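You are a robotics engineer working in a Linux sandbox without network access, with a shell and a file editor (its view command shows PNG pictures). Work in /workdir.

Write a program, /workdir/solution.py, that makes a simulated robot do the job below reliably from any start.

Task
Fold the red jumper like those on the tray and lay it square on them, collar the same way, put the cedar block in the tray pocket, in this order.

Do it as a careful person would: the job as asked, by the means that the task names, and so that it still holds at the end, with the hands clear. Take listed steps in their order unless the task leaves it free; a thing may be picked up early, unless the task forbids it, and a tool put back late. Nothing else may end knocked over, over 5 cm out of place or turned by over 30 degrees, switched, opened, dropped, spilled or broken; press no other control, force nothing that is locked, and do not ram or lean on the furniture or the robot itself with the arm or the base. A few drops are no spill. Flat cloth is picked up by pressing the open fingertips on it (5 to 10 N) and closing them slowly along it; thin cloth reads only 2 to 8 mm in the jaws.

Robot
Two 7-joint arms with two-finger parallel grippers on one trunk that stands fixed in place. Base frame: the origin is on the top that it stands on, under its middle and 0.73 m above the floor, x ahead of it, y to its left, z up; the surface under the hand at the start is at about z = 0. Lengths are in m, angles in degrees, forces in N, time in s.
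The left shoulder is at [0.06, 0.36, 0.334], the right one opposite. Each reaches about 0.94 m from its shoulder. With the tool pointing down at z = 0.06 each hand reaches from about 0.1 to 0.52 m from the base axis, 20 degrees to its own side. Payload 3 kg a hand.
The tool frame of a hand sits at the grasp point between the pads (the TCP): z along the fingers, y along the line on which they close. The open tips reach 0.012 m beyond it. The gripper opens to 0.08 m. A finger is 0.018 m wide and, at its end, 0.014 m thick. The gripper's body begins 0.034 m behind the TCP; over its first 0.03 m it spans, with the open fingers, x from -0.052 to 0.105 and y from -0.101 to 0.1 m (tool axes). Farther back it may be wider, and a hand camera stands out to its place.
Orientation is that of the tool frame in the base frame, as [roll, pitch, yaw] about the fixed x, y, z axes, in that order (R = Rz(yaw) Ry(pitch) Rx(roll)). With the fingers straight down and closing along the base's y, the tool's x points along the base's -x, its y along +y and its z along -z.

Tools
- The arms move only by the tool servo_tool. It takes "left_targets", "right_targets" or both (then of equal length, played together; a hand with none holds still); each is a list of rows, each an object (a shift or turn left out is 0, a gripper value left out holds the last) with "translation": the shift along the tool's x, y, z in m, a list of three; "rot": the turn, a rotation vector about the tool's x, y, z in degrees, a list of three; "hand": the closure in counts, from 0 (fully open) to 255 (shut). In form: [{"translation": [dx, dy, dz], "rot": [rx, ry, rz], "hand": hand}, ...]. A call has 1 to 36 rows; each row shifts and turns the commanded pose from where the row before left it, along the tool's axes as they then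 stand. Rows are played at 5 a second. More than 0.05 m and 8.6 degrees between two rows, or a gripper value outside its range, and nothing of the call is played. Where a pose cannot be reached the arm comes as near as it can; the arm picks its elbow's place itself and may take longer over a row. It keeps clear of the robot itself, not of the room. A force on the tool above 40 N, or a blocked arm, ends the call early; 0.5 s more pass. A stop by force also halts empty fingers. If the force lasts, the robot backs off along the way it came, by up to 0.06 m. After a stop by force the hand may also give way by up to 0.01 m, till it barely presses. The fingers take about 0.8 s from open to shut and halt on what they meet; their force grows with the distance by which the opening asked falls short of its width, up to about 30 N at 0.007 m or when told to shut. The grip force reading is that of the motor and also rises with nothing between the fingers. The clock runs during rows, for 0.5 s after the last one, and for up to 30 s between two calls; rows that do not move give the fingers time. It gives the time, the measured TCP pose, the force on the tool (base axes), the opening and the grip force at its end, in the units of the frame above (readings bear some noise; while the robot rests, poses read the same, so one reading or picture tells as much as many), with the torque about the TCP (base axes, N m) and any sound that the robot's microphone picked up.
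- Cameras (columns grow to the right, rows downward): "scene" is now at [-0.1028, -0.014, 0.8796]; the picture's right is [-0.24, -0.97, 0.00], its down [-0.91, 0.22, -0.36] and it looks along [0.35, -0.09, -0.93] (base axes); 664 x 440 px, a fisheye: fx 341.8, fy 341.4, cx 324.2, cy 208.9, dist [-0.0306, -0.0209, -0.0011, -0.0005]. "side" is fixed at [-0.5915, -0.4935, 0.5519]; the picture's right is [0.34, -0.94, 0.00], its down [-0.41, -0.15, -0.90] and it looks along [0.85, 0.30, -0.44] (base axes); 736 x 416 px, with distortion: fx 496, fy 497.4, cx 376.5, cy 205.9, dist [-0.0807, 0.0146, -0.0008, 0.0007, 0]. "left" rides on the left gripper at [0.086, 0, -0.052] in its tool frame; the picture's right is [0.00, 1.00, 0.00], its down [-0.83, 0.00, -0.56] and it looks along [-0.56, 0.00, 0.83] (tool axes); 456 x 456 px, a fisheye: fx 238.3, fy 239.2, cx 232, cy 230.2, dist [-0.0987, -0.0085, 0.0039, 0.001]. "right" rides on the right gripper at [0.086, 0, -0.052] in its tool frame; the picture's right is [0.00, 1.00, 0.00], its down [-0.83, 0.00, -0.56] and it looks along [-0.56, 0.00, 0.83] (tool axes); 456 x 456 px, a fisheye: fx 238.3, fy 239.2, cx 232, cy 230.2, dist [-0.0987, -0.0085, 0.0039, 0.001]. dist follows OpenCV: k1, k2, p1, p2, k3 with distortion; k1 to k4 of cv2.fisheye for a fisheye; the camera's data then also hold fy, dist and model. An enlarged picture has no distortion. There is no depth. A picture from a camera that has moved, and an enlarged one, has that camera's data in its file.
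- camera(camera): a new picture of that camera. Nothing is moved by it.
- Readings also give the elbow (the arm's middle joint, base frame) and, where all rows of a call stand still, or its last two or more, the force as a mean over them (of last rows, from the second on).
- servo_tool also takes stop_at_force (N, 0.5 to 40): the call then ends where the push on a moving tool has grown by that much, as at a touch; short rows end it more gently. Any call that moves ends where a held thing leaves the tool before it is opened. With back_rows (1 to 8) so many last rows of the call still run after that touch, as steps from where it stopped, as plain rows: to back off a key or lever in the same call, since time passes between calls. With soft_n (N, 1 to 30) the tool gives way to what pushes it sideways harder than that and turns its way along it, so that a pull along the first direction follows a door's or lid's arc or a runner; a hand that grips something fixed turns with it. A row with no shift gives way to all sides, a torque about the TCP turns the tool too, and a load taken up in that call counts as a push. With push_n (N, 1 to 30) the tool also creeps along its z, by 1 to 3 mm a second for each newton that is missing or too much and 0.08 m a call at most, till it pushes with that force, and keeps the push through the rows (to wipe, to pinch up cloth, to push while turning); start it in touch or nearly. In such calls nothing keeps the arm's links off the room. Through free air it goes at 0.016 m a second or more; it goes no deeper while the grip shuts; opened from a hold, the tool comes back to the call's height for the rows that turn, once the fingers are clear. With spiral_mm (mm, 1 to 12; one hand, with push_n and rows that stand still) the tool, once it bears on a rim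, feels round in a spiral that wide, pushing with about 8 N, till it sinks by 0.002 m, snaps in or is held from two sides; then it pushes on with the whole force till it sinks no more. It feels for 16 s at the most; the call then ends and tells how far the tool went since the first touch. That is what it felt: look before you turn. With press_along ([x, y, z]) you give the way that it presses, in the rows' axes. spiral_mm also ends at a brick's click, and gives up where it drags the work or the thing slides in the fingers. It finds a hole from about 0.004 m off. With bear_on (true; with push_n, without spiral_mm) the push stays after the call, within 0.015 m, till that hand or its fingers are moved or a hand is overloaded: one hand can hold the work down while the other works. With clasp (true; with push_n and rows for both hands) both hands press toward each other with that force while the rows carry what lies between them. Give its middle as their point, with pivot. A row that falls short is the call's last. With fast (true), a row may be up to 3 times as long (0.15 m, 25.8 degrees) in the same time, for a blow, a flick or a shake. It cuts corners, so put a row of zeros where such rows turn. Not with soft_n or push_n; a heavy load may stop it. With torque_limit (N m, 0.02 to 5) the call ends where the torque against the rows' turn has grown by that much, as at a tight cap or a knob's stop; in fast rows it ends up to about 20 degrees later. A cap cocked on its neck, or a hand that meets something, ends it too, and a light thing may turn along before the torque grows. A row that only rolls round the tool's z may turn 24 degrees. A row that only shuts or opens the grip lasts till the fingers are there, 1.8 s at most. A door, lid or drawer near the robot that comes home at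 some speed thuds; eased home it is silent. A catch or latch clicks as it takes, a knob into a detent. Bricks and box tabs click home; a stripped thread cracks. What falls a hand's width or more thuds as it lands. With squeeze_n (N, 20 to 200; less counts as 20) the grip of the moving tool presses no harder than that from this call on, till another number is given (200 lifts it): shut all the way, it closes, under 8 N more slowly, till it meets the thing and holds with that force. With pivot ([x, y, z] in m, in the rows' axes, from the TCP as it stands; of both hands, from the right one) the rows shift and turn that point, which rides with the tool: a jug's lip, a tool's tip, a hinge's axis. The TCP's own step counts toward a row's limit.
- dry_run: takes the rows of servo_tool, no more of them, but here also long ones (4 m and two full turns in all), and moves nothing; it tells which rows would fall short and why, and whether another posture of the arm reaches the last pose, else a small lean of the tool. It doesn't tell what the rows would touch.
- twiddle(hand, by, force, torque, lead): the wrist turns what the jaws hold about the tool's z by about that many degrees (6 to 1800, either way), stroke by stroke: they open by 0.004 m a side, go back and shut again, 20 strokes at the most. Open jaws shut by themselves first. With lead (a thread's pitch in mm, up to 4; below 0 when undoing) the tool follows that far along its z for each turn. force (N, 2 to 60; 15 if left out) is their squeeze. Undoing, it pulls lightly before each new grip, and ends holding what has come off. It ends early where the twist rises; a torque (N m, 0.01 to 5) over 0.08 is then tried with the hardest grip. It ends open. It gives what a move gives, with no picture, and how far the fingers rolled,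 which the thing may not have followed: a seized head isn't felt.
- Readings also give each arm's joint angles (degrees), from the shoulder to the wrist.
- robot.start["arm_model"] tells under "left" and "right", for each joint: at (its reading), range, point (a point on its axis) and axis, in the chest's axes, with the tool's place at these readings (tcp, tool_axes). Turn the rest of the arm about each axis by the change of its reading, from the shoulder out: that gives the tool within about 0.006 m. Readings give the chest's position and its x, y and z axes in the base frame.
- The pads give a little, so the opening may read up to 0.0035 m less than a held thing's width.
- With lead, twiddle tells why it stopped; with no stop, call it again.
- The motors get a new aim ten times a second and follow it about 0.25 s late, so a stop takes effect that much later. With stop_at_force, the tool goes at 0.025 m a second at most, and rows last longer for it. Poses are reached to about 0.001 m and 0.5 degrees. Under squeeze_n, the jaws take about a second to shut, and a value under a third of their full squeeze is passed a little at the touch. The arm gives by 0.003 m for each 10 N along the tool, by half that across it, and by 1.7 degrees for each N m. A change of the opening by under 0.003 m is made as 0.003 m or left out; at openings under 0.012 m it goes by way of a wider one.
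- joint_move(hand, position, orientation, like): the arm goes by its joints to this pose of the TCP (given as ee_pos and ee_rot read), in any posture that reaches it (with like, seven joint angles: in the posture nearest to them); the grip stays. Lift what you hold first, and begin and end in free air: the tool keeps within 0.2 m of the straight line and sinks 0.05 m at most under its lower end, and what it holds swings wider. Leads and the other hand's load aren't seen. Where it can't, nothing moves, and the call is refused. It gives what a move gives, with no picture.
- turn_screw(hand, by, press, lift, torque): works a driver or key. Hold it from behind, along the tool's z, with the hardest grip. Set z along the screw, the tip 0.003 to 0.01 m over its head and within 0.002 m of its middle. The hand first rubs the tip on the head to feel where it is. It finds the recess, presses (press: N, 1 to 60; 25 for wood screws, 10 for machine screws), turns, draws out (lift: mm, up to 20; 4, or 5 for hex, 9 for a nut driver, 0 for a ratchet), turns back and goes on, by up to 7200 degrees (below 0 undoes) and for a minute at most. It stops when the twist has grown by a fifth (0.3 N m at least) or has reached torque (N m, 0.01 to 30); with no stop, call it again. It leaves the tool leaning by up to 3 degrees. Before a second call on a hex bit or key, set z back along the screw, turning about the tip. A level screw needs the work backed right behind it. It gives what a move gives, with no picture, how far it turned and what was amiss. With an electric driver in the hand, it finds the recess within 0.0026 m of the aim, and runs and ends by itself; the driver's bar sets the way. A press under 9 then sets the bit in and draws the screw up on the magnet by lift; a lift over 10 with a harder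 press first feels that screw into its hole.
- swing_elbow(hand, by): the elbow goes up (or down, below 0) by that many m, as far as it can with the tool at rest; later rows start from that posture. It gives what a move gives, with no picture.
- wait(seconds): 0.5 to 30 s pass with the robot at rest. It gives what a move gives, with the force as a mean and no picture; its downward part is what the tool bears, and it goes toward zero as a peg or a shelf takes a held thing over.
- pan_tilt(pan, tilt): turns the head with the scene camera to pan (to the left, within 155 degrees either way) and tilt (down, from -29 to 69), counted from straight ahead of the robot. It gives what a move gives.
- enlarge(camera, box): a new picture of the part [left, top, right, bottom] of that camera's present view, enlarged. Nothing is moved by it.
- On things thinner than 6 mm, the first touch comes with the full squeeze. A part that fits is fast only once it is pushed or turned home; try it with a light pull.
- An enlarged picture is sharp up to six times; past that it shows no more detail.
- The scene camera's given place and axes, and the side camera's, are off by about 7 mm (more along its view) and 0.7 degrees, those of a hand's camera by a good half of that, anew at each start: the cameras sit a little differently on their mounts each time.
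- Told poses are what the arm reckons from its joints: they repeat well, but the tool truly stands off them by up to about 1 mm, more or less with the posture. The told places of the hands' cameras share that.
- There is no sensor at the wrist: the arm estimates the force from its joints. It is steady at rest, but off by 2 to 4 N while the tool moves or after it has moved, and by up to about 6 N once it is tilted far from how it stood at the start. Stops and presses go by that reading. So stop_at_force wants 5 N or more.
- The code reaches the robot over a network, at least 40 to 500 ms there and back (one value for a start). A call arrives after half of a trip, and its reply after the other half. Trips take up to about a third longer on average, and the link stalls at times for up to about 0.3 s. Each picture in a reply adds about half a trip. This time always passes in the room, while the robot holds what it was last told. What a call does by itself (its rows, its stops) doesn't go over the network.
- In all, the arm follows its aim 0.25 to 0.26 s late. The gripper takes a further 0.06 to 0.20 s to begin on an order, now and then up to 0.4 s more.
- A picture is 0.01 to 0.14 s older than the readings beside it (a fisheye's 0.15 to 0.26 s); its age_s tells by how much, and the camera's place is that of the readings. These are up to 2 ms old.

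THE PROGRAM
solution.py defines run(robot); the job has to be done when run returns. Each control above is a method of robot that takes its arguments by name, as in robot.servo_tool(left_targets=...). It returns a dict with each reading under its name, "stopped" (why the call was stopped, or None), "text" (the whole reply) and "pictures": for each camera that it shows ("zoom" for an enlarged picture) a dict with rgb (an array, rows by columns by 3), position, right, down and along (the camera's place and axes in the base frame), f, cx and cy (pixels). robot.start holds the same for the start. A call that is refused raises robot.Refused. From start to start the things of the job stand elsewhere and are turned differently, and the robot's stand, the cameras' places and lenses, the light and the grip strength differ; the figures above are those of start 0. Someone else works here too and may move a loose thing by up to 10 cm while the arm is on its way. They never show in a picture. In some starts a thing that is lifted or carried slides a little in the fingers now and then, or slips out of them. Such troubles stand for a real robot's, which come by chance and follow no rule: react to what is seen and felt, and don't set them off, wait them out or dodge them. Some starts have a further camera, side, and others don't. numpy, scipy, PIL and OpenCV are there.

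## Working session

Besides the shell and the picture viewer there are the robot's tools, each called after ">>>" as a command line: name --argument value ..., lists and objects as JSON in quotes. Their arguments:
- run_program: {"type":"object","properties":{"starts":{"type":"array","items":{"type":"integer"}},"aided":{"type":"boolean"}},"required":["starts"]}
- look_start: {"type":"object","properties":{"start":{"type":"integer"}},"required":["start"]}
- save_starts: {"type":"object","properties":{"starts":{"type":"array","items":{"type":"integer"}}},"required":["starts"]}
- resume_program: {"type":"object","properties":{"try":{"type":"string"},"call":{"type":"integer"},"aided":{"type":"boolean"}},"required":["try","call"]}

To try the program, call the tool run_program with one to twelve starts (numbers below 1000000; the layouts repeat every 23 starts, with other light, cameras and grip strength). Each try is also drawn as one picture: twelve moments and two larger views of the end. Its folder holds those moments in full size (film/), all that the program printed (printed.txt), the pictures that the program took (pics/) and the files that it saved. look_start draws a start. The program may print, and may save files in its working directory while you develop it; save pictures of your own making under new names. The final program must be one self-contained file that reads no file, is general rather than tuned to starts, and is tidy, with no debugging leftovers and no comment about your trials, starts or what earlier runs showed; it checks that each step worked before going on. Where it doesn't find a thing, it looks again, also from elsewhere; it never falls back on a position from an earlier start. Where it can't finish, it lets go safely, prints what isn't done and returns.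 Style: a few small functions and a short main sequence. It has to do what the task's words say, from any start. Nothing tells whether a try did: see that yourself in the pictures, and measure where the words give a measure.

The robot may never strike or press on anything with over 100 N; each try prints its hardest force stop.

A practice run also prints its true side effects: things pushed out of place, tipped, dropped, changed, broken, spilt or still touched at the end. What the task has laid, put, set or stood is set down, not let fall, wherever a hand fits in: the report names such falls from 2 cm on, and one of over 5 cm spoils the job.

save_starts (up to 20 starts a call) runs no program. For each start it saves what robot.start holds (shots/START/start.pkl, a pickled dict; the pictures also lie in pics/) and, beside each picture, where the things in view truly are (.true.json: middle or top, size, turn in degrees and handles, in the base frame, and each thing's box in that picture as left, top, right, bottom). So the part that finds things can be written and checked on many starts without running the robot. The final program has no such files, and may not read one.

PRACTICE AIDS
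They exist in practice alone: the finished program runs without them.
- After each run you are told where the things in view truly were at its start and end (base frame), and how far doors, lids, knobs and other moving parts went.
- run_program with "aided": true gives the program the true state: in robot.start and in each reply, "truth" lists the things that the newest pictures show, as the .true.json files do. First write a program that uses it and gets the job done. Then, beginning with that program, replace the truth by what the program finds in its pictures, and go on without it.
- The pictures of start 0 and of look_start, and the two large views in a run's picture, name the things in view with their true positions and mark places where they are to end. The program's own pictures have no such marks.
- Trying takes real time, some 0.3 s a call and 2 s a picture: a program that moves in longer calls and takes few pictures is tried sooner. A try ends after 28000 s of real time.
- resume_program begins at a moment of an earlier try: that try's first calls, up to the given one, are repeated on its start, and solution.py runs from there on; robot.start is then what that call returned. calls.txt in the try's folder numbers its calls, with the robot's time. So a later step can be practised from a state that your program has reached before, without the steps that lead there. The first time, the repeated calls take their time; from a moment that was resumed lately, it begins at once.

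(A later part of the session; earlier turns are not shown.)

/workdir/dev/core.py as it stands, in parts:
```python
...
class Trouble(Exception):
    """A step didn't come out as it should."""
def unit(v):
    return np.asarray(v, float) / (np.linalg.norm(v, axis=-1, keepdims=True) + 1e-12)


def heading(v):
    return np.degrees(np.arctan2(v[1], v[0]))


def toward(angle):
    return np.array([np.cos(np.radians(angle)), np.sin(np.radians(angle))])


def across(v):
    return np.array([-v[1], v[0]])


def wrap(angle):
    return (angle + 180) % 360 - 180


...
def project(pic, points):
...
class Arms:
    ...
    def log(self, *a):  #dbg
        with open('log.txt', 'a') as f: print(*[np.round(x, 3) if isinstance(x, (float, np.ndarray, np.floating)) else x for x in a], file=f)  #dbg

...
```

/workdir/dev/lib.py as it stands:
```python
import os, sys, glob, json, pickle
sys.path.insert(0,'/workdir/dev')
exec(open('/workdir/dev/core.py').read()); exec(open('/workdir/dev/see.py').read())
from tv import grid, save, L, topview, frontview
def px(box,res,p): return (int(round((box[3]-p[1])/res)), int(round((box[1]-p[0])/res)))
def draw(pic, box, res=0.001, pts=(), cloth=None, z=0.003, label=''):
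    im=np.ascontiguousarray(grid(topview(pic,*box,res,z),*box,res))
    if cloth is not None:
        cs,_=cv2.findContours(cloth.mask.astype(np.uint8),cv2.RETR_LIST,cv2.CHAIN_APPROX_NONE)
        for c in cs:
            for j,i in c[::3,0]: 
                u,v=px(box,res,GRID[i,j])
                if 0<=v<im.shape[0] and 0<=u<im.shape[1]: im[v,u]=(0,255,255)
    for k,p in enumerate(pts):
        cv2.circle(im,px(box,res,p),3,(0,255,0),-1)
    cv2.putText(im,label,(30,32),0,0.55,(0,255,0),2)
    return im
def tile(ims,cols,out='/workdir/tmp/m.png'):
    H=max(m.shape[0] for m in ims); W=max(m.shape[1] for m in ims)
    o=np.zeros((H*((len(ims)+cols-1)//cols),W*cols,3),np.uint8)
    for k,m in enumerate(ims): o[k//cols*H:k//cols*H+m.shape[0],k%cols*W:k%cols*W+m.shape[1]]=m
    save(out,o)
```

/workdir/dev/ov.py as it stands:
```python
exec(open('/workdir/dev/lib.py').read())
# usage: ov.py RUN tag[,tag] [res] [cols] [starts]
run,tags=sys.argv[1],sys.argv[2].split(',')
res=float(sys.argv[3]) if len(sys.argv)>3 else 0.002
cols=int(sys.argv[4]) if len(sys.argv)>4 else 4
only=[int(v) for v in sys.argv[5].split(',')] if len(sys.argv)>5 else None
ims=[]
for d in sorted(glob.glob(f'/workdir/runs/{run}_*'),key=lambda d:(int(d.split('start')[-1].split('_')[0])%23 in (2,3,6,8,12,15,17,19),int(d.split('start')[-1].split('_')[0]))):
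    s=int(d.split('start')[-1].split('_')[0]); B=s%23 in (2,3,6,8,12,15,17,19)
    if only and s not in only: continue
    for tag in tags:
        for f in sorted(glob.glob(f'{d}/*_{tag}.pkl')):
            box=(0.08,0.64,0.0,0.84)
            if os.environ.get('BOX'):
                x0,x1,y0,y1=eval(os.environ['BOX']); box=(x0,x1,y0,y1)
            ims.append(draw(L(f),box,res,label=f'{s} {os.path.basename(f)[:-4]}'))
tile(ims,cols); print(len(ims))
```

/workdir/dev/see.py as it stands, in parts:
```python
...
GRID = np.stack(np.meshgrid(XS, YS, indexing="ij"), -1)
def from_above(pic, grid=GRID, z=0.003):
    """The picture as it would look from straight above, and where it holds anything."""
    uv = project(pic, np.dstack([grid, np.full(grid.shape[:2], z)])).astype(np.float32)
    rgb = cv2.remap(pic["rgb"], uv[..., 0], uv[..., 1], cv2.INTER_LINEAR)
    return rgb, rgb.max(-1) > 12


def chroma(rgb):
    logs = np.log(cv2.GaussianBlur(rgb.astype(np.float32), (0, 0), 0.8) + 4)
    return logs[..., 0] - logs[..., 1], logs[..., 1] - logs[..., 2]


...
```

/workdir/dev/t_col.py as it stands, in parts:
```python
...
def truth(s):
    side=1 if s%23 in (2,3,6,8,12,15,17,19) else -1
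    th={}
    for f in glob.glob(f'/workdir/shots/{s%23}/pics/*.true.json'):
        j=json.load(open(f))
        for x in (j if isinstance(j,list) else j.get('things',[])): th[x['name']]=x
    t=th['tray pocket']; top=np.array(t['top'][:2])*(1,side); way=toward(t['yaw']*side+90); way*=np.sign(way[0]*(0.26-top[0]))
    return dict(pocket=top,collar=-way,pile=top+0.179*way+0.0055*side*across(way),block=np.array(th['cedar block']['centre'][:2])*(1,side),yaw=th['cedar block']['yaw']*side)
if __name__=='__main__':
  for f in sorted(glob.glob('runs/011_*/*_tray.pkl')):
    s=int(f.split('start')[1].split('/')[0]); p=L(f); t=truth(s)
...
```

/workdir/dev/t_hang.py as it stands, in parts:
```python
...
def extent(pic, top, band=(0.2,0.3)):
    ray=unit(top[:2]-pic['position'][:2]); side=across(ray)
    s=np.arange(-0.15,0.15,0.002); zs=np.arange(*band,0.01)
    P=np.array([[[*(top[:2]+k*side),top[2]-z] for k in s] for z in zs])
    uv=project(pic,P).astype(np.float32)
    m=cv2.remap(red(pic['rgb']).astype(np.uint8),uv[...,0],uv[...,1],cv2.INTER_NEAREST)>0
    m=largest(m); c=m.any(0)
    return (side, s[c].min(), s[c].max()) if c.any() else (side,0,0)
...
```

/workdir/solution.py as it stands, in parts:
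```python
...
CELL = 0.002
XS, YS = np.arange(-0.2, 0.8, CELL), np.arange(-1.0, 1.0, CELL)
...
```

View /workdir/tmp/a.png

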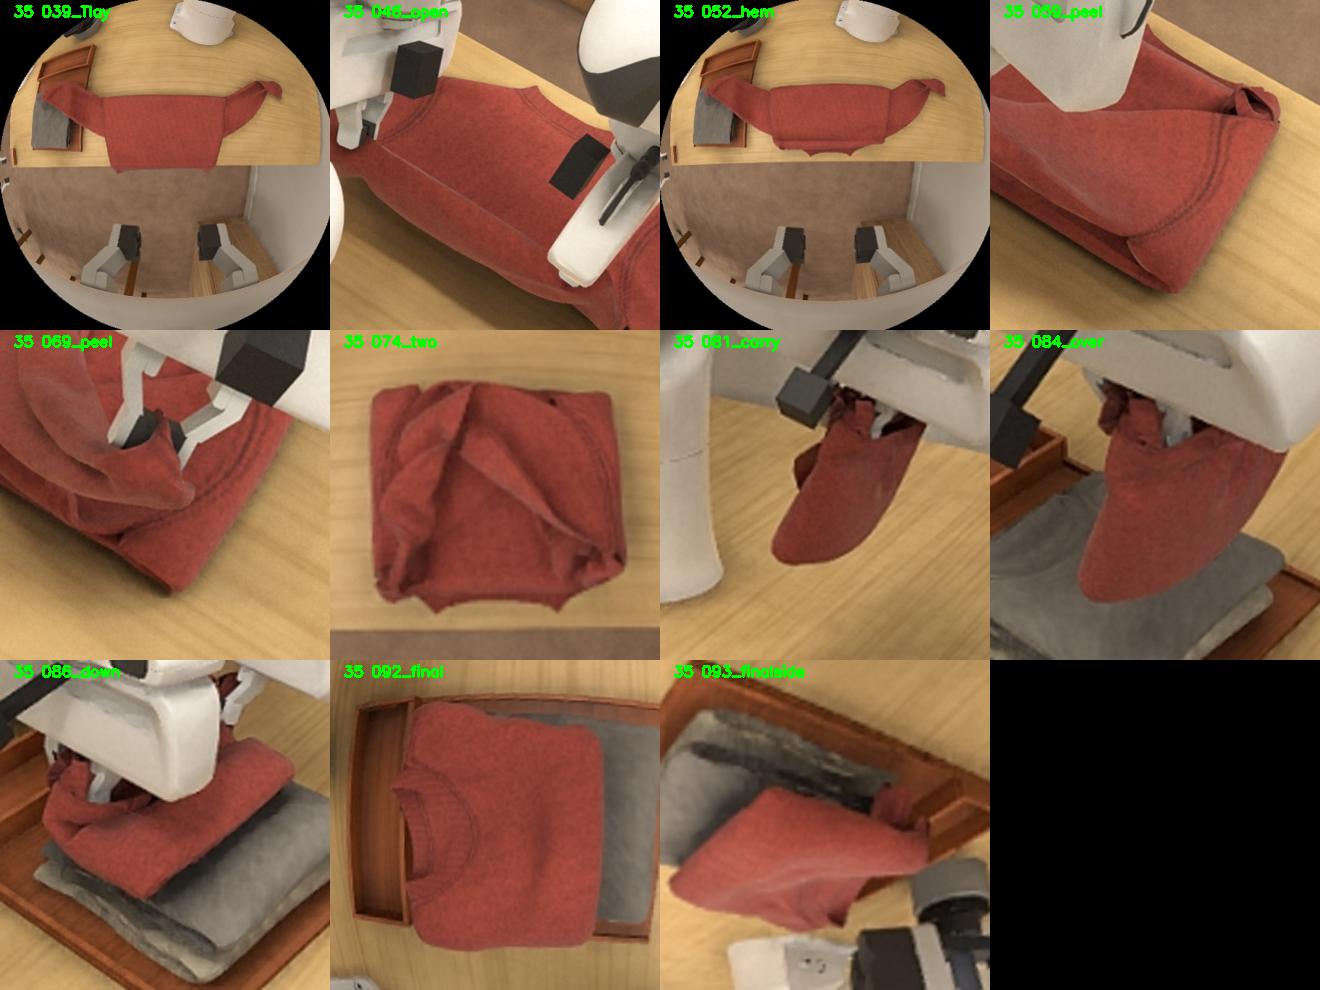

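```bash
cd /workdir; FULL=1 python3 dev/raw.py 011 tray 400 4; cp tmp/m.png tmp/a.png; FULL=1 python3 dev/raw.py 011 block 330 4;  for s in 0 13 21; do echo "## $s"; grep -E "^(near|far|block)" runs/021_start$s/log.txt | awk '{ok=($0 ~ /every row is in reach/)?"OK":(($0 ~ /another posture/)?"post":"no"); printf "%s %s %s %s %s | ", $1,$2,$3,$4,ok; if ($4==15 || $1=="block") print ""}'; done
```

```text
12
5
## 0
block [0.006 0.122] -39.0 no | 
## 13
block [0.006 0.107] 84.0 no | 
near across 84 -50 no | near across 84 -35 no | near across 84 -20 post | near across 84 0 no | near across 84 15 no | 
near ends 174 -50 no | near ends 174 -35 no | near ends 174 -20 no | near ends 174 0 no | near ends 174 15 no | 
near across -96 -50 no | near across -96 -35 no | near across -96 -20 no | near across -96 0 OK | near across -96 15 post | 
near ends -6 -50 no | near ends -6 -35 no | near ends -6 -20 no | near ends -6 0 no | near ends -6 15 no | 
far across 84 -50 no | far across 84 -35 post | far across 84 -20 OK | far across 84 0 no | far across 84 15 no | 
far ends 174 -50 no | far ends 174 -35 no | far ends 174 -20 no | far ends 174 0 no | far ends 174 15 no | 
far across -96 -50 no | far across -96 -35 no | far across -96 -20 no | far across -96 0 no | far across -96 15 post | 
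far ends -6 -50 no | far ends -6 -35 no | far ends -6 -20 no | far ends -6 0 no | far ends -6 15 no | 
## 21
block [-0.004 0.186] 44.0 no | 
```

View /workdir/tmp/a.png

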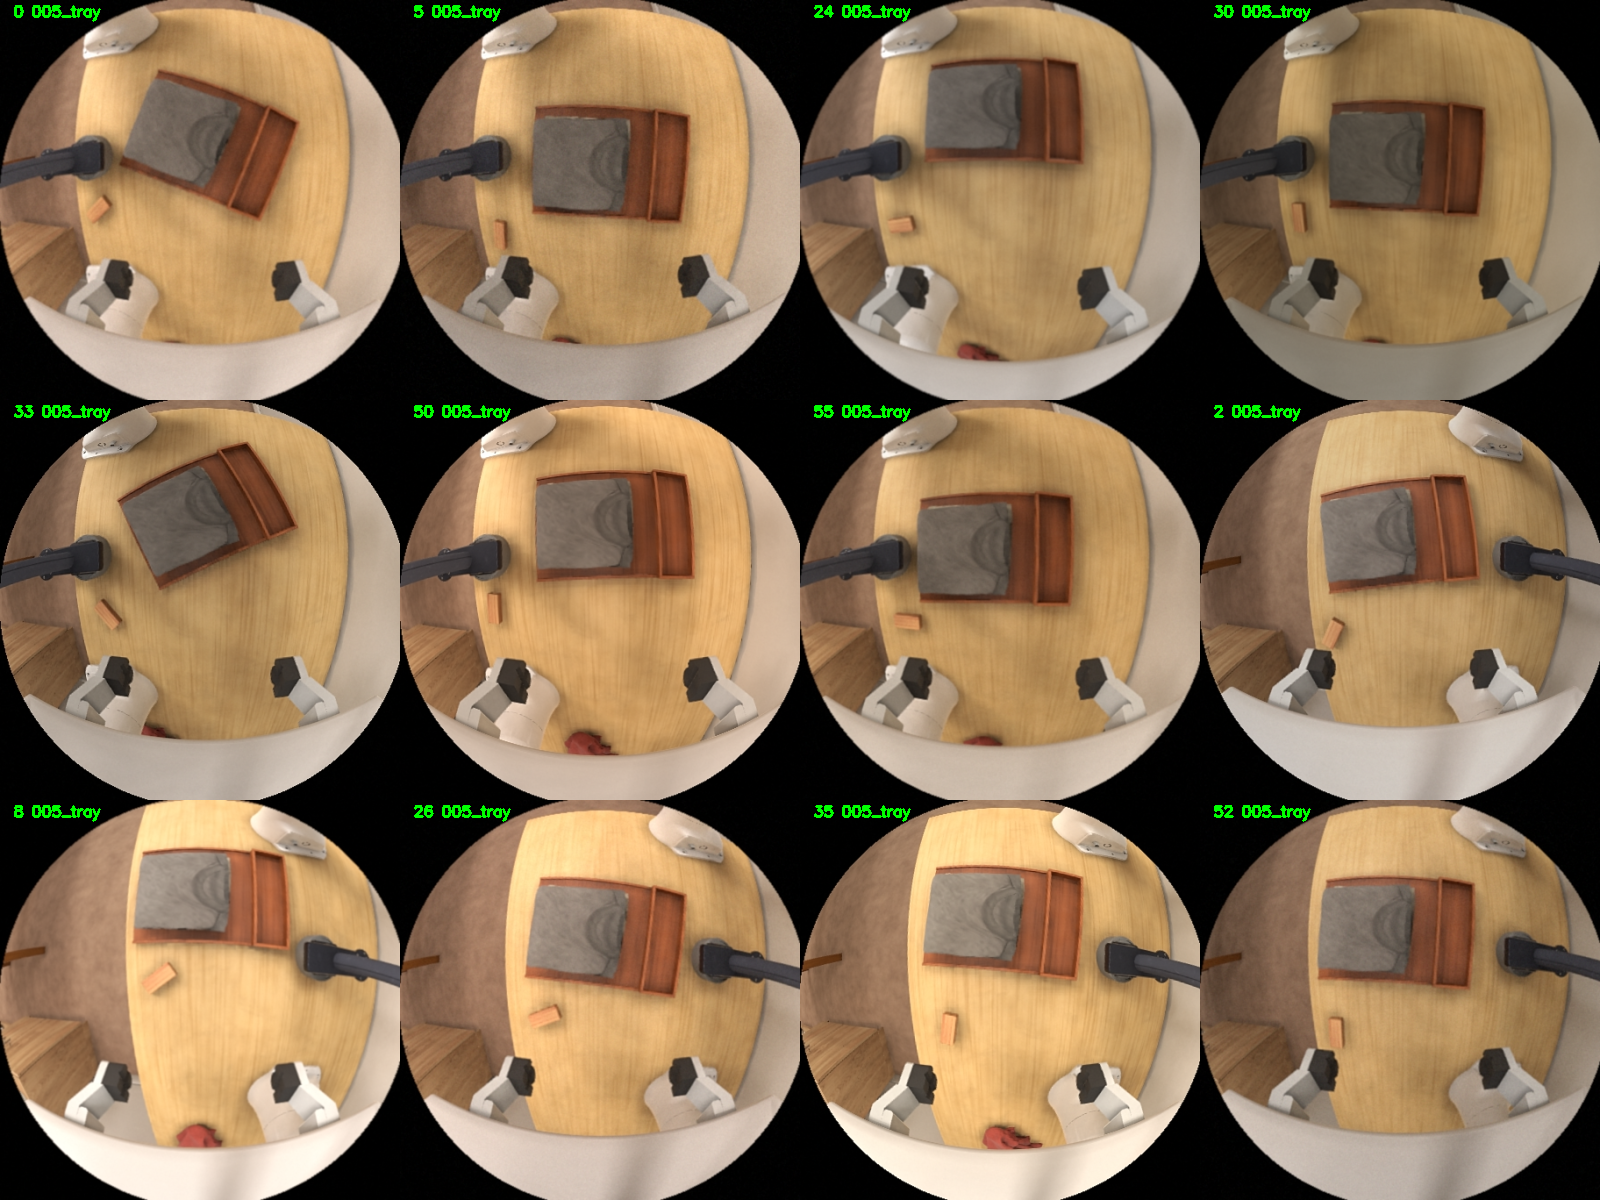

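```bash
cd /workdir; cat > dev/t1.py <<'E'
exec(open('/workdir/dev/t_col.py').read().split("if __name__")[0])
ims=[]
for f in sorted(glob.glob('runs/011_*/*_tray.pkl'))[:12]:
    s=int(f.split('start')[1].split('/')[0]); p=L(f); t=truth(s)
    rgb,seen=from_above(p,z=0.02); a,b=chroma(rgb); l=np.log(cv2.GaussianBlur(rgb[...,1].astype(np.float32),(0,0),0.8)+4)
    wood = seen & (b > 0.25) & (a > 0.05) & (a < b) & (np.linalg.norm(GRID - p["position"][:2], axis=-1) < 0.35)
    a,b,l=[v-np.median(v[wood]) for v in (a,b,l)]
    im=np.dstack([128+a*600,128+b*400,128+l*128]).clip(0,255).astype(np.uint8)[50:400,380:660][::-1,::-1]
    ims.append(np.repeat(im[...,:1],3,2)); 
tile(ims,4)
E
python3 dev/t1.py; ls runs/0*/*_block.pkl | wc -l
```

```text
52
```

View /workdir/tmp/m.png

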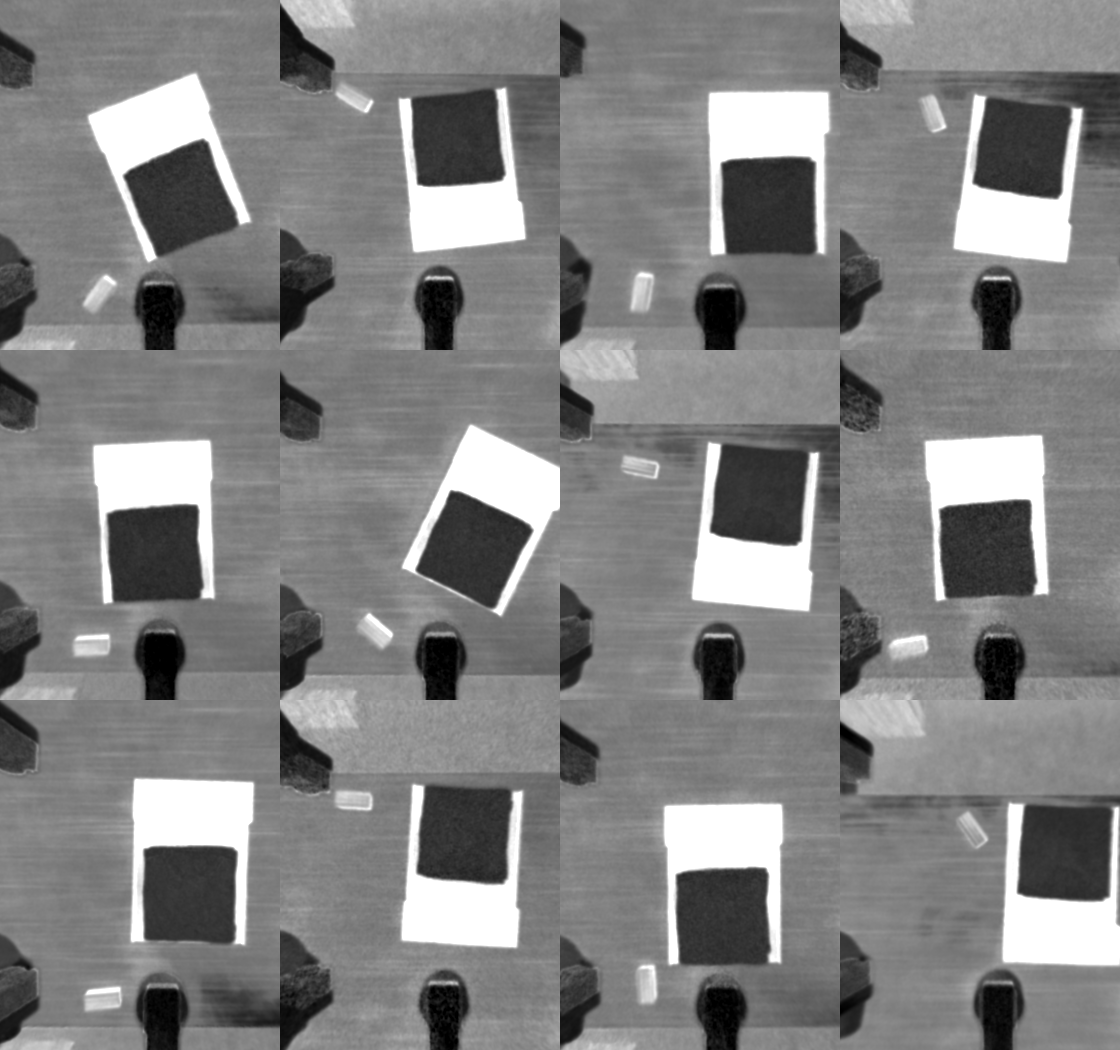

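```bash
cd /workdir; cp dev/see.py dev/see_v3.py; cp dev/core.py dev/core_v6.py; mkdir -p fin; cat > fin/see.py <<'E'


class Frame:
    """Axes on the table: v runs along, u runs across toward the near arm's side."""

    def __init__(self, origin, along):
        self.origin, self.along = origin, unit(along)
        self.side = across(self.along) * np.sign(self.along[0])
        self.turn = heading(self.side) - 90

    def at(self, u, v):
        return self.origin + u * self.side + v * self.along

    def of(self, points):
        return (points - self.origin) @ np.array([self.side, self.along]).T


def largest(mask):
    n, labels, stats, _ = cv2.connectedComponentsWithStats(ndimage.binary_opening(mask, np.ones((3, 3))).astype(np.uint8))
    return labels == 1 + np.argmax(stats[1:, 4]) if n > 1 else labels > 0


def span(values):
    if len(values) < 10:
        raise Trouble("too little is seen")
    return np.percentile(values, [0.5, 99.5])


class Sight:
    """A picture as it would look from straight above the height z, sorted by colour against the table's wood."""

    def __init__(self, pic, z=0.003):
        self.pic = pic
        pixels = project(pic, np.dstack([GRID, np.full(GRID.shape[:2], z)])).astype(np.float32)
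        rgb = cv2.remap(pic["rgb"], pixels[..., 0], pixels[..., 1], cv2.INTER_LINEAR)
        self.rgb = rgb  #dbg
        seen = rgb.max(-1) > 12
        r, g, b = np.log(cv2.GaussianBlur(rgb.astype(np.float32), (0, 0), 0.8) + 4).transpose(2, 0, 1)
        self.distance = np.linalg.norm(GRID - pic["position"][:2], axis=-1)
        sample = seen & (g - b > 0.25) & (r - g > 0.05) & (r - g < g - b) & (self.distance < 0.35)
        if not sample.any():
            raise Trouble("the table isn't in view")
        red, yellow, light = [c - np.median(c[sample]) for c in (r - g, g - b, g)]
        self.redness, self.light, self.yellow = red, light, yellow
        self.wood = seen & (np.abs(red) < 0.2) & (yellow > -0.15) & (light > -0.45)
        self.grey = seen & (red < 0) & (yellow < -0.17)
        self.red = seen & (red - yellow > 0.42) & (red > 0.25) & (yellow < -0.08)
        self.brown = seen & (red > 0.17) & (light < -0.25) & ~self.red

    def edge(self):
        """How far the table top reaches ahead."""
        return span(XS[largest(self.wood).sum(1) > 0.1 / CELL])[1]

    def cloth(self):
        mask = ndimage.binary_fill_holes(largest(ndimage.binary_closing(self.red, np.ones((3, 3)))))
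        if mask.sum() * CELL ** 2 < 0.004:
            raise Trouble("the red jumper isn't in view")
        return mask

    def block(self):
        """The middle and the heading of the block: the patch of its size that is reddest against the wood round it."""
        wood = ndimage.binary_erosion(self.wood, iterations=1) & (self.distance < 0.42)
        part = ndimage.find_objects(wood.astype(int))[0]
        wood, redness = wood[part].astype(np.float32), (self.redness * wood)[part].astype(np.float32)
        offsets = np.mgrid[-26:27, -26:27].transpose(1, 2, 0) * CELL
        best = (0.04, None, None)
        for angle in range(-90, 90, 3):
            beyond = (np.abs(offsets @ np.array([toward(angle), toward(angle + 90)]).T) - BLOCK / 2).max(-1)
            kernels = [k / k.sum() for k in (np.clip(0.5 - beyond / CELL, 0, 1), np.clip(0.5 + beyond / CELL, 0, 1) * (beyond < 0.01))]
            share, rim_share = [cv2.filter2D(wood, -1, k) for k in kernels]
            inside, rim = [cv2.filter2D(redness, -1, k) for k in kernels]
            match = (inside - rim / np.maximum(rim_share, 0.1)) * (share > 0.8) * (rim_share > 0.55)
            if match.max() > best[0]:
                best = match.max(), GRID[part][match > 0.97 * match.max()].mean(0), angle
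        if best[1] is None:
            raise Trouble("the block isn't in view")
        self.match = best[0]  #dbg
        return best[1:]


def find_tray(pic):
    """The frame in the middle of the tray's pocket, whose v runs toward the pile."""
    points = GRID[largest(Sight(pic, POCKET_RIM).brown)]
    if len(points) * CELL ** 2 < 0.012:
        raise Trouble("the tray isn't in view")
    middle, size, angle = cv2.minAreaRect(points.astype(np.float32))
    along = toward(angle + 90 * (abs(size[0] - TRAY_WIDTH) < abs(size[1] - TRAY_WIDTH)))
    f = Frame(np.array(middle), along * np.sign((middle - points.mean(0)) @ along))
    uv = f.of(points)
    end = span(uv[:, 1])[0]
    return Frame(f.at(span(uv[uv[:, 1] < end + 0.06, 0]).mean(), end + POCKET_IN), f.along)


def find_pile(pic, tray):
    """The middle of the pile's top in the tray's frame, its size, and the end of the tray that its neckline is at."""
    sight = Sight(pic, PILE_TOP)
    top = largest(sight.grey & (np.abs(tray.of(GRID) - (0, 0.17)) < (0.11, 0.125)).all(-1))
    uv, light = tray.of(GRID[top]), sight.light[top]
    us, vs = span(uv[:, 0]), span(uv[:, 1])
    middle = np.array([us.mean(), vs.mean()])
    shade = [light[(np.abs(uv - middle - (0, 0.045 * end)) < 0.03).all(1)].mean() for end in (-1, 1)]
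    print(np.round(shade, 2), end=' ')  #dbg
    return middle, np.array([np.ptp(us), np.ptp(vs)]), 2 * np.argmin(shade) - 1
E
cat > dev/t2.py <<'E'
exec(open('/workdir/dev/t_col.py').read().split("if __name__")[0])
BLOCK=np.array([0.07,0.032]); POCKET_RIM=0.03; TRAY_WIDTH=0.23; POCKET_IN=0.039; PILE_TOP=0.057
exec(open('/workdir/fin/see.py').read())
for f in sorted(glob.glob('runs/011_*/*_tray.pkl')):
    s=int(f.split('start')[1].split('/')[0]); p=L(f); t=truth(s)
    tr=find_tray(p); mid,size,end=find_pile(p,tr); t0=time.time(); S=Sight(p,0.011); xy,ang=S.block()
    print(s,'pocket',(tr.of(t['pocket'])*1000).round(),'ang',round(wrap(heading(tr.along*end)-heading(t['collar'])),1),'pile',(mid*1000).round(),((tr.of(t['pile'])-mid)*1000).round(),size.round(3),'block',((xy-t['block'])*1000).round(),round((ang-t['yaw']+90)%180-90),round(S.match,3),'edge',round(S.edge(),3),round(time.time()-t0,2))
for f in sorted(glob.glob('runs/0*/*_block.pkl')):
    s=int(f.split('start')[1].split('/')[0]); p=L(f); t=truth(s)
    try:
        S=Sight(p,0.015); xy,ang=S.block()
        print(f,p['position'].round(2),((xy-t['block'])*1000).round(),round((ang-t['yaw']+90)%180-90),round(S.match,3))
    except Trouble as e: print(f,e)
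E
python3 dev/t2.py
```

```text
[-0.6  -0.43] 0 pocket [-2. -3.] ang 0.8 pile [  6. 173.] [0. 3.] [0.16  0.169] block [-3.  5.] 3 0.092 edge 0.617 1.98
[-0.44 -0.24] 2 pocket [-4. -9.] ang -0.6 pile [  7. 166.] [-4.  3.] [0.155 0.165] block [ 2. -1.] 2 0.083 edge 0.457 2.15
[-0.6  -0.41] 24 pocket [2. 2.] ang 0.0 pile [  7. 179.] [0. 2.] [0.166 0.172] block [-8.  8.] 6 0.073 edge 0.625 1.91
[-0.49 -0.23] 26 pocket [ -8. -10.] ang -0.4 pile [  6. 169.] [-7.  0.] [0.157 0.166] block [8. 2.] 0 0.093 edge 0.463 1.44
[-0.55 -0.48] 30 pocket [1. 1.] ang 0.8 pile [  4. 174.] [5. 6.] [0.163 0.17 ] block [-2. -1.] 1 0.093 edge 0.621 1.91
[-0.62 -0.43] 33 pocket [ 1. -5.] ang -0.1 pile [  7. 175.] [-1. -1.] [0.16  0.165] block [-8. -1.] 0 0.095 edge 0.613 1.96
[-0.46 -0.24] 35 pocket [-1.  2.] ang -0.5 pile [  7. 173.] [-1.  8.] [0.161 0.17 ] block [-3. -1.] -1 0.065 edge 0.457 1.9
[-0.57 -0.44] 5 pocket [ 1. -5.] ang 0.4 pile [  4. 175.] [ 4. -1.] [0.165 0.17 ] block [-12.   4.] 1 0.087 edge 0.615 1.99
[-0.6 -0.4] 50 pocket [6. 2.] ang -0.1 pile [  8. 180.] [3. 1.] [0.164 0.172] block [-11.   2.] 0 0.095 edge 0.627 2.26
[-0.44 -0.21] 52 pocket [ 7. -4.] ang 0.5 pile [  5. 170.] [6. 6.] [0.159 0.169] block [  0. -12.] 0 0.083 edge 0.459 2.0
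[-0.54 -0.39] 55 pocket [ 2. -4.] ang 0.0 pile [  5. 174.] [2. 1.] [0.163 0.173] block [-12.  -5.] -6 0.086 edge 0.613 2.03
[-0.41 -0.2 ] 8 pocket [-3. -4.] ang -0.2 pile [  9. 174.] [-6.  1.] [0.162 0.169] block [ 3. -2.] 1 0.064 edge 0.413 2.11
runs/010_start2/007_block.pkl [0.41 0.18 0.22] [ 1. -1.] -1 0.089
runs/010_start8/007_block.pkl [0.34 0.06 0.22] [ 4. -2.] 1 0.102
runs/011_start2/007_block.pkl [0.41 0.18 0.22] [ 1. -1.] -1 0.09
runs/011_start26/007_block.pkl [0.37 0.13 0.22] [ 4. -1.] 0 0.098
runs/011_start35/007_block.pkl [0.37 0.16 0.22] [0. 3.] -1 0.093
runs/011_start52/007_block.pkl [0.4  0.18 0.22] [-1. -5.] 0 0.09
runs/011_start8/007_block.pkl [0.34 0.06 0.22] [ 5. -1.] 1 0.103
runs/013_start2/007_block.pkl [0.41 0.18 0.24] [1. 0.] 2 0.088
runs/013_start31/007_block.pkl [0.34 0.06 0.24] [-2.  1.] 1 0.095
runs/013_start52/007_block.pkl [0.4  0.18 0.25] [-1. -5.] 0 0.088
runs/013_start81/007_block.pkl [0.37 0.16 0.25] [-4.  0.] -1 0.093
runs/015_start12/007_block.pkl [0.37 0.16 0.25] [3. 0.] -1 0.089
runs/015_start2/007_block.pkl [0.41 0.18 0.24] [1. 0.] 2 0.088
runs/015_start26/007_block.pkl [0.37 0.13 0.25] [ 4. -1.] 0 0.095
runs/015_start31/007_block.pkl [0.34 0.06 0.24] [-2.  0.] 1 0.096
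runs/015_start52/007_block.pkl [0.4  0.18 0.25] [-1. -5.] 0 0.087
runs/015_start8/007_block.pkl [0.34 0.06 0.25] [ 4. -1.] 1 0.099
runs/016_start15/007_block.pkl [0.37 0.13 0.25] [-4. -1.] 1 0.088
runs/016_start2/007_block.pkl [0.41 0.18 0.24] [1. 0.] 2 0.089
runs/016_start26/007_block.pkl [0.37 0.13 0.25] [ 4. -1.] 0 0.095
runs/016_start31/007_block.pkl [0.34 0.06 0.24] [-2.  1.] 1 0.095
runs/016_start58/007_block.pkl [0.37 0.16 0.25] [-3. -2.] -1 0.093
runs/016_start8/007_block.pkl [0.34 0.06 0.25] [ 4. -2.] 1 0.101
runs/017_start2/007_block.pkl [0.41 0.18 0.25] [1. 0.] 2 0.089
runs/017_start26/007_block.pkl [0.37 0.13 0.25] [ 4. -1.] 0 0.094
runs/017_start35/007_block.pkl [0.37 0.16 0.25] [0. 3.] -1 0.092
runs/017_start52/007_block.pkl [0.4  0.18 0.25] [-1. -5.] 0 0.088
runs/017_start8/007_block.pkl [0.34 0.05 0.25] [ 4. -2.] 1 0.1
runs/018_start17/007_block.pkl [0.38 0.13 0.25] [ 1. -7.] 0 0.092
runs/018_start17/009_block.pkl [0.29 0.16 0.11] [ 6. -8.] 3 0.08
runs/018_start65/007_block.pkl [0.38 0.16 0.25] [4. 2.] 0 0.088
runs/018_start65/009_block.pkl [0.39 0.07 0.11] [-3.  3.] -6 0.071
runs/018_start8/007_block.pkl [0.34 0.06 0.25] [ 4. -2.] 1 0.101
runs/018_start8/009_block.pkl [0.27 0.01 0.11] [10.  2.] 4 0.097
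runs/019_start17/007_block.pkl [0.38 0.13 0.25] [ 1. -7.] 0 0.093
runs/019_start17/009_block.pkl [0.3  0.16 0.11] [ 7. -9.] 3 0.079
runs/019_start65/007_block.pkl [0.38 0.16 0.25] [4. 2.] 0 0.089
runs/019_start65/009_block.pkl [0.39 0.07 0.11] [-2.  2.] -6 0.071
runs/019_start8/007_block.pkl [0.34 0.06 0.25] [ 4. -2.] 1 0.1
runs/019_start8/009_block.pkl [0.27 0.01 0.11] [10.  2.] 4 0.099
runs/020_start2/007_block.pkl [0.41 0.18 0.24] [1. 0.] 2 0.089
runs/020_start2/009_block.pkl [0.37 0.1  0.1 ] [ -2. -10.] 2 0.083
runs/020_start26/007_block.pkl [0.37 0.13 0.25] [ 4. -1.] 0 0.095
runs/020_start26/009_block.pkl the block isn't in view
runs/020_start35/007_block.pkl [0.37 0.16 0.25] [1. 3.] -1 0.092
runs/020_start35/009_block.pkl [0.35 0.08 0.11] [-1. -6.] 2 0.07
runs/020_start52/007_block.pkl [0.4  0.18 0.25] [-1. -5.] 0 0.087
runs/020_start52/009_block.pkl [0.4  0.1  0.11] [ -2. -10.] 0 0.077
runs/020_start61/007_block.pkl [0.37 0.13 0.25] [-1. -1.] 1 0.089
runs/020_start61/009_block.pkl [0.37 0.04 0.11] [-2. -2.] 10 0.068
runs/020_start8/007_block.pkl [0.34 0.06 0.25] [ 4. -2.] 1 0.1
runs/020_start8/009_block.pkl [0.27 0.01 0.11] [10.  2.] 4 0.099
```

```bash
cd /workdir; ls shots/0/pics; python3 - <<'E'
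import json,glob
th={}
for f in glob.glob('shots/*/pics/*.true.json'):
    j=json.load(open(f))
    for x in (j if isinstance(j,list) else j.get('things',[])): th.setdefault(x['name'],{})[f.split('/')[1]]=x
for k,v in th.items():
    print(k,len(v)); print('   ',list(v.values())[0])
E
tail -30 runs/020_start35/printed.txt | cut -c1-700
```

```text
000_left.json
000_left.png
000_left.true.json
000_right.json
000_right.png
000_right.true.json
000_scene.json
000_scene.png
000_scene.true.json
000_side.json
000_side.png
000_side.true.json
red jumper 40
    {'name': 'red jumper', 'centre': [0.287, 0.67, 0.023], 'corners': [[0.39, 0.72, 0.008], [0.243, 0.784, 0.006], [0.228, 0.607, 0.009], [0.288, 0.564, 0.017]], 'top_z': 0.07, 'own_corners': [[0.311, 0.604, 0.003], [0.208, 0.766, 0.003], [0.291, 0.741, 0.035], [0.313, 0.647, 0.001]], 'lies_open': 0.19, 'neck': [0.224, 0.677, 0.004], 'box': [260, 60, 399, 184]}
cedar block 40
    {'name': 'cedar block', 'centre': [0.371, 0.134, 0.011], 'size': [0.07, 0.032, 0.022], 'yaw': 21.0, 'tilt': 0, 'foot_top_z': [0.0, 0.022], 'box': [39, 157, 69, 199]}
tray pocket 40
    {'name': 'tray pocket', 'top': [0.12, -0.032, 0.006], 'size': [0.218, 0.065], 'yaw': 83.0}
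folded grey jumper 24
    {'name': 'folded grey jumper', 'centre': [0.299, -0.048, 0.044], 'size': [0.184, 0.183, 0.026], 'yaw': 84.0, 'tilt': 0, 'foot_top_z': [0.032, 0.057], 'box': [-2, 111, 46, 208]}
folded cream jumper 22
    {'name': 'folded cream jumper', 'centre': [0.291, -0.055, 0.019], 'size': [0.184, 0.183, 0.026], 'yaw': 82.0, 'tilt': 0, 'foot_top_z': [0.005, 0.033], 'box': [-2, 106, 51, 204]}
knitwear tray 23
    {'name': 'knitwear tray', 'centre': [0.241, -0.047, 0.015], 'size': [0.23, 0.32, 0.03], 'yaw': 83.0, 'tilt': 0, 'foot_top_z': [0.0, 0.03], 'box': [-2, 40, 96, 209]}
```

```bash
cd /workdir; cat > dev/t3.py <<'E'
exec(open('/workdir/dev/t_col.py').read().split("if __name__")[0])
ims=[]
for s in (0,30,35):
    p=L(glob.glob(f'runs/011_start{s}/*_tray.pkl')[0]); t=truth(s); c=t['pile']
    ims.append(draw(p,(c[0]-0.15,c[0]+0.15,c[1]-0.15,c[1]+0.15),0.0007,z=0.057,pts=[c+a*0.092*t['collar']+b*0.092*across(t['collar']) for a in (-1,0,1) for b in (-1,0,1)]))
for s in (35,2,8):
  for f in glob.glob(f'runs/020_start{s}/*_final.pkl'):
    p=L(f); t=truth(s); c=t['pile']
    ims.append(draw(p,(c[0]-0.15,c[0]+0.15,c[1]-0.15,c[1]+0.15),0.0007,z=0.08,pts=[c+a*0.092*t['collar']+b*0.092*across(t['collar']) for a in (-1,0,1) for b in (-1,0,1)]))
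tile(ims,3)
E
python3 dev/t3.py
```

```text
(no output)
```

View /workdir/tmp/m.png

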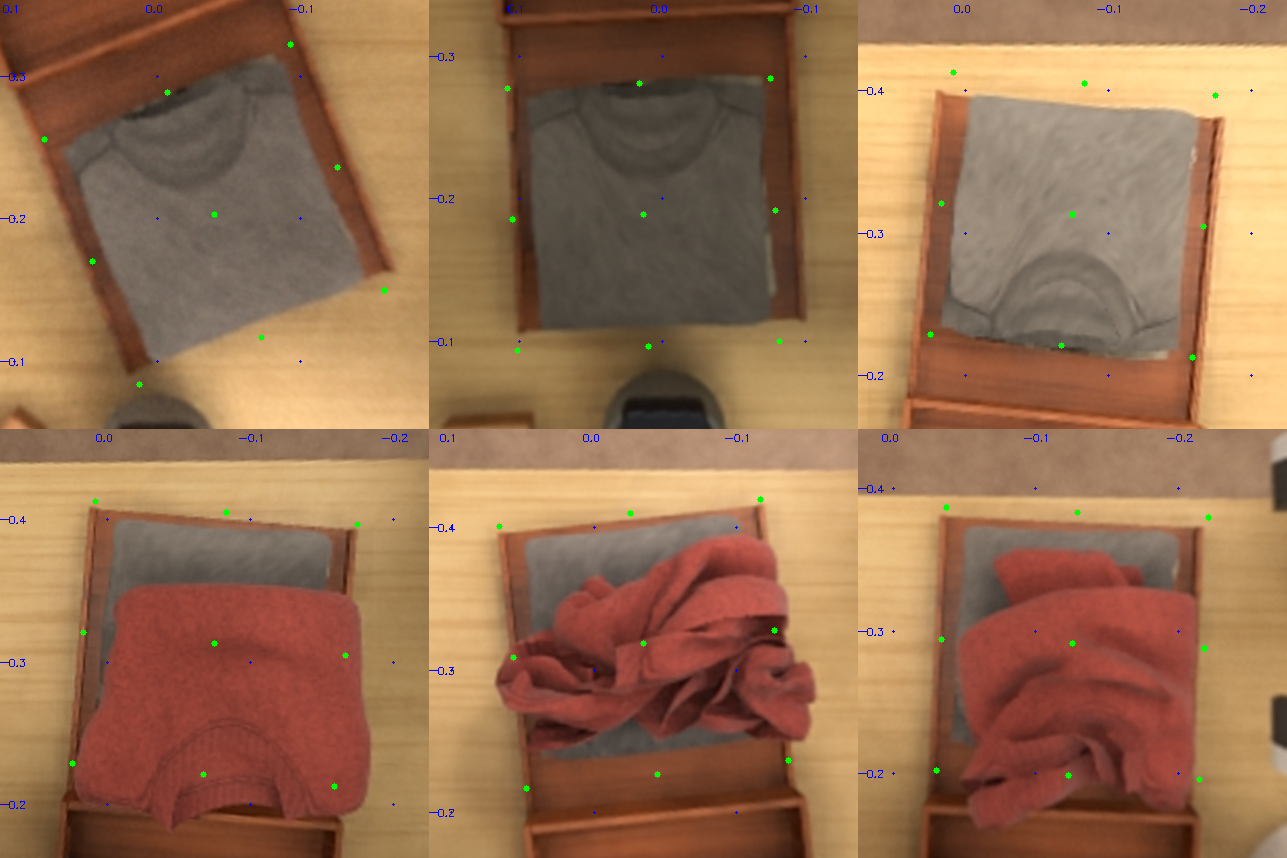

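```bash
cd /workdir; for d in $(ls -d runs/020_* | sort -t t -k3 -n); do echo "## $d"; grep -E "^(pile|edges|neck off|survey|package|cuff|TROUBLE|Trouble|MISSED)" $d/log.txt | cut -c1-170; done; BOX=0.1,0.66,-0.15,0.8 python3 dev/ov.py 020 Tlay 0.002 3
```

```text
## runs/020_start0
pile [ 0.203 -0.04 ] [0.934 0.358] rim 0.14
edges 0.622 0.878
neck off -70.107
cuff [0.446 0.424] [-0.264  0.965]
TROUBLE Traceback (most recent call last):
## runs/020_start2
pile [ 0.318 -0.035] [-0.995 -0.105] rim 0.085
edges 0.476 0.87
neck off -7.274
cuff [0.421 0.167] [-0.012  1.   ]
survey [0.276 0.263] turn 3.119 length 0.145 0.158 wide 0.22 neck [-0.008  0.15 ] caps [ 0.157  0.103 -0.169  0.094]
MISSED ['near', 'far']
survey [0.25  0.262] turn 3.119 length 0.13 0.155 wide 0.285 neck [0.072 0.102] caps [ 0.143  0.125 -0.091  0.118]
cuff far [ 0.289 -0.051] [-0.057  0.998] 0.057
cuff near [0.266 0.555] [ 0.118 -0.993] 0
package 0.131 0.001 0.207
## runs/020_start5
pile [0.204 0.026] [0.999 0.052] rim 0.147
edges 0.62 0.87
neck off 34.917
cuff [0.461 0.162] [0.087 0.996]
survey [0.48  0.295] turn 1.473 length 0.2 0.199 wide 0.252 neck [0.   0.14] caps [ 0.163  0.091 -0.151  0.087]
MISSED ['far']
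MISSED ['far']
TROUBLE Traceback (most recent call last):
## runs/020_start8
pile [ 0.291 -0.126] [-0.999  0.035] rim -0.02
edges 0.416 0.82
neck off -22.297
cuff [0.311 0.145] [0.18  0.984]
survey [0.229 0.248] turn -1.204 length 0.19 0.189 wide 0.26 neck [0.006 0.143] caps [ 0.168  0.089 -0.158  0.097]
survey [0.204 0.249] turn -1.204 length 0.16 0.16 wide 0.264 neck [0.006 0.172] caps [ 0.168  0.119 -0.157  0.124]
cuff far [ 0.239 -0.095] [-0.356  0.935] 0.057
cuff near [0.177 0.584] [ 0.261 -0.965] 0
package 0.165 -0.009 0.157
## runs/020_start24
pile [ 0.19  -0.088] [ 1. -0.] rim 0.021
edges 0.624 0.872
neck off 14.884
cuff [0.458 0.12 ] [0.04  0.999]
TROUBLE Traceback (most recent call last):
## runs/020_start26
pile [ 0.298 -0.048] [-0.993  0.122] rim 0.048
edges 0.462 0.87
neck off 2.855
cuff [0.381 0.171] [0.119 0.993]
survey [0.269 0.245] turn -0.818 length 0.202 0.202 wide 0.258 neck [0.006 0.147] caps [ 0.169  0.096 -0.158  0.1  ]
survey [0.241 0.245] turn -0.818 length 0.162 0.166 wide 0.255 neck [0.006 0.178] caps [ 0.167  0.126 -0.157  0.131]
cuff far [ 0.239 -0.158] [-0.227  0.974] 0
TROUBLE ^^^^^^^^^^^^^^^^^^^^^^^^^^^^^^^^^^^^^
## runs/020_start33
pile [ 0.207 -0.063] [ 0.899 -0.438] rim -0.06
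edges 0.624 0.864
neck off 54.083
cuff [0.449 0.123] [0.065 0.998]
survey [0.46  0.258] turn 1.494 length 0.2 0.199 wide 0.25 neck [0.    0.137] caps [ 0.163  0.092 -0.162  0.089]
survey [0.473 0.259] turn 1.494 length 0.147 0.146 wide 0.252 neck [0.    0.153] caps [ 0.162  0.107 -0.161  0.107]
cuff near [ 0.52  -0.075] [-0.151  0.988] 0
cuff near [0.531 0.572] [-0.488 -0.873] 0
package 0.152 -0.006 0.179
TROUBLE ne 601, in run
## runs/020_start35
pile [ 0.313 -0.075] [-0.996  0.087] rim 0.025
edges 0.48 0.874
neck off -28.699
cuff [0.393 0.181] [0.188 0.982]
survey [0.29  0.245] turn 0.0 length 0.184 0.182 wide 0.27 neck [0.003 0.146] caps [ 0.167  0.097 -0.16   0.095]
survey [0.275 0.245] turn 0.0 length 0.16 0.162 wide 0.268 neck [0.002 0.169] caps [ 0.164  0.12  -0.158  0.116]
cuff far [ 0.243 -0.083] [0.275 0.961] 0.057
cuff near [0.228 0.591] [ 0.301 -0.954] 0
package 0.165 0.004 0.19
## runs/020_start50
pile [ 0.212 -0.051] [ 1.    -0.017] rim 0.054
edges 0.632 0.868
neck off 135.515
cuff [0.401 0.236] [-0.036  0.999]
survey [0.539 0.264] turn 2.479 length 0.209 0.205 wide 0.245 neck [-0.     0.149] caps [ 0.155  0.099 -0.159  0.092]
survey [0.552 0.265] turn 2.479 length 0.143 0.153 wide 0.264 neck [-0.     0.168] caps [ 0.154  0.113 -0.156  0.107]
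cuff near [ 0.531 -0.071] [0.219 0.976] 0
cuff near [0.539 0.631] [ 0.098 -0.995] 0
TROUBLE Traceback (most recent call last):
## runs/020_start52
pile [ 0.33 -0.04] [-0.998  0.07 ] rim 0.062
edges 0.468 0.87
neck off -22.039
cuff [0.365 0.162] [0.209 0.978]
survey [0.277 0.261] turn 2.114 length 0.137 0.153 wide 0.224 neck [-0.001  0.147] caps [ 0.161  0.096 -0.164  0.097]
MISSED ['near', 'far']
survey [0.262 0.261] turn 2.114 length 0.131 0.148 wide 0.285 neck [0.077 0.079] caps [ 0.145  0.109 -0.076  0.092]
cuff far [ 0.305 -0.03 ] [-0.125  0.992] 0.057
cuff near [0.257 0.556] [ 0.131 -0.991] 0
package 0.114 0.009 0.184
## runs/020_start61
pile [ 0.314 -0.052] [-0.985 -0.174] rim 0.074
edges 0.47 0.87
neck off -95.33
cuff [0.436 0.107] [0.162 0.987]
survey [0.312 0.253] turn -1.575 length 0.16 0.156 wide 0.27 neck [0.003 0.142] caps [ 0.166  0.091 -0.161  0.095]
survey [0.308 0.253] turn -1.575 length 0.15 0.152 wide 0.271 neck [0.002 0.159] caps [ 0.165  0.108 -0.159  0.109]
cuff far [ 0.268 -0.068] [0.115 0.993] 0.057
cuff near [0.233 0.577] [ 0.467 -0.884] 0
package 0.155 0.0 0.161
## runs/020_start62
pile [0.214 0.089] [ 0.978 -0.208] rim 0.15
edges 0.626 0.866
neck off 46.012
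cuff [0.469 0.17 ] [-0.259  0.966]
MISSED ['far']
MISSED ['far']
TROUBLE Traceback (most recent call last):
9
```

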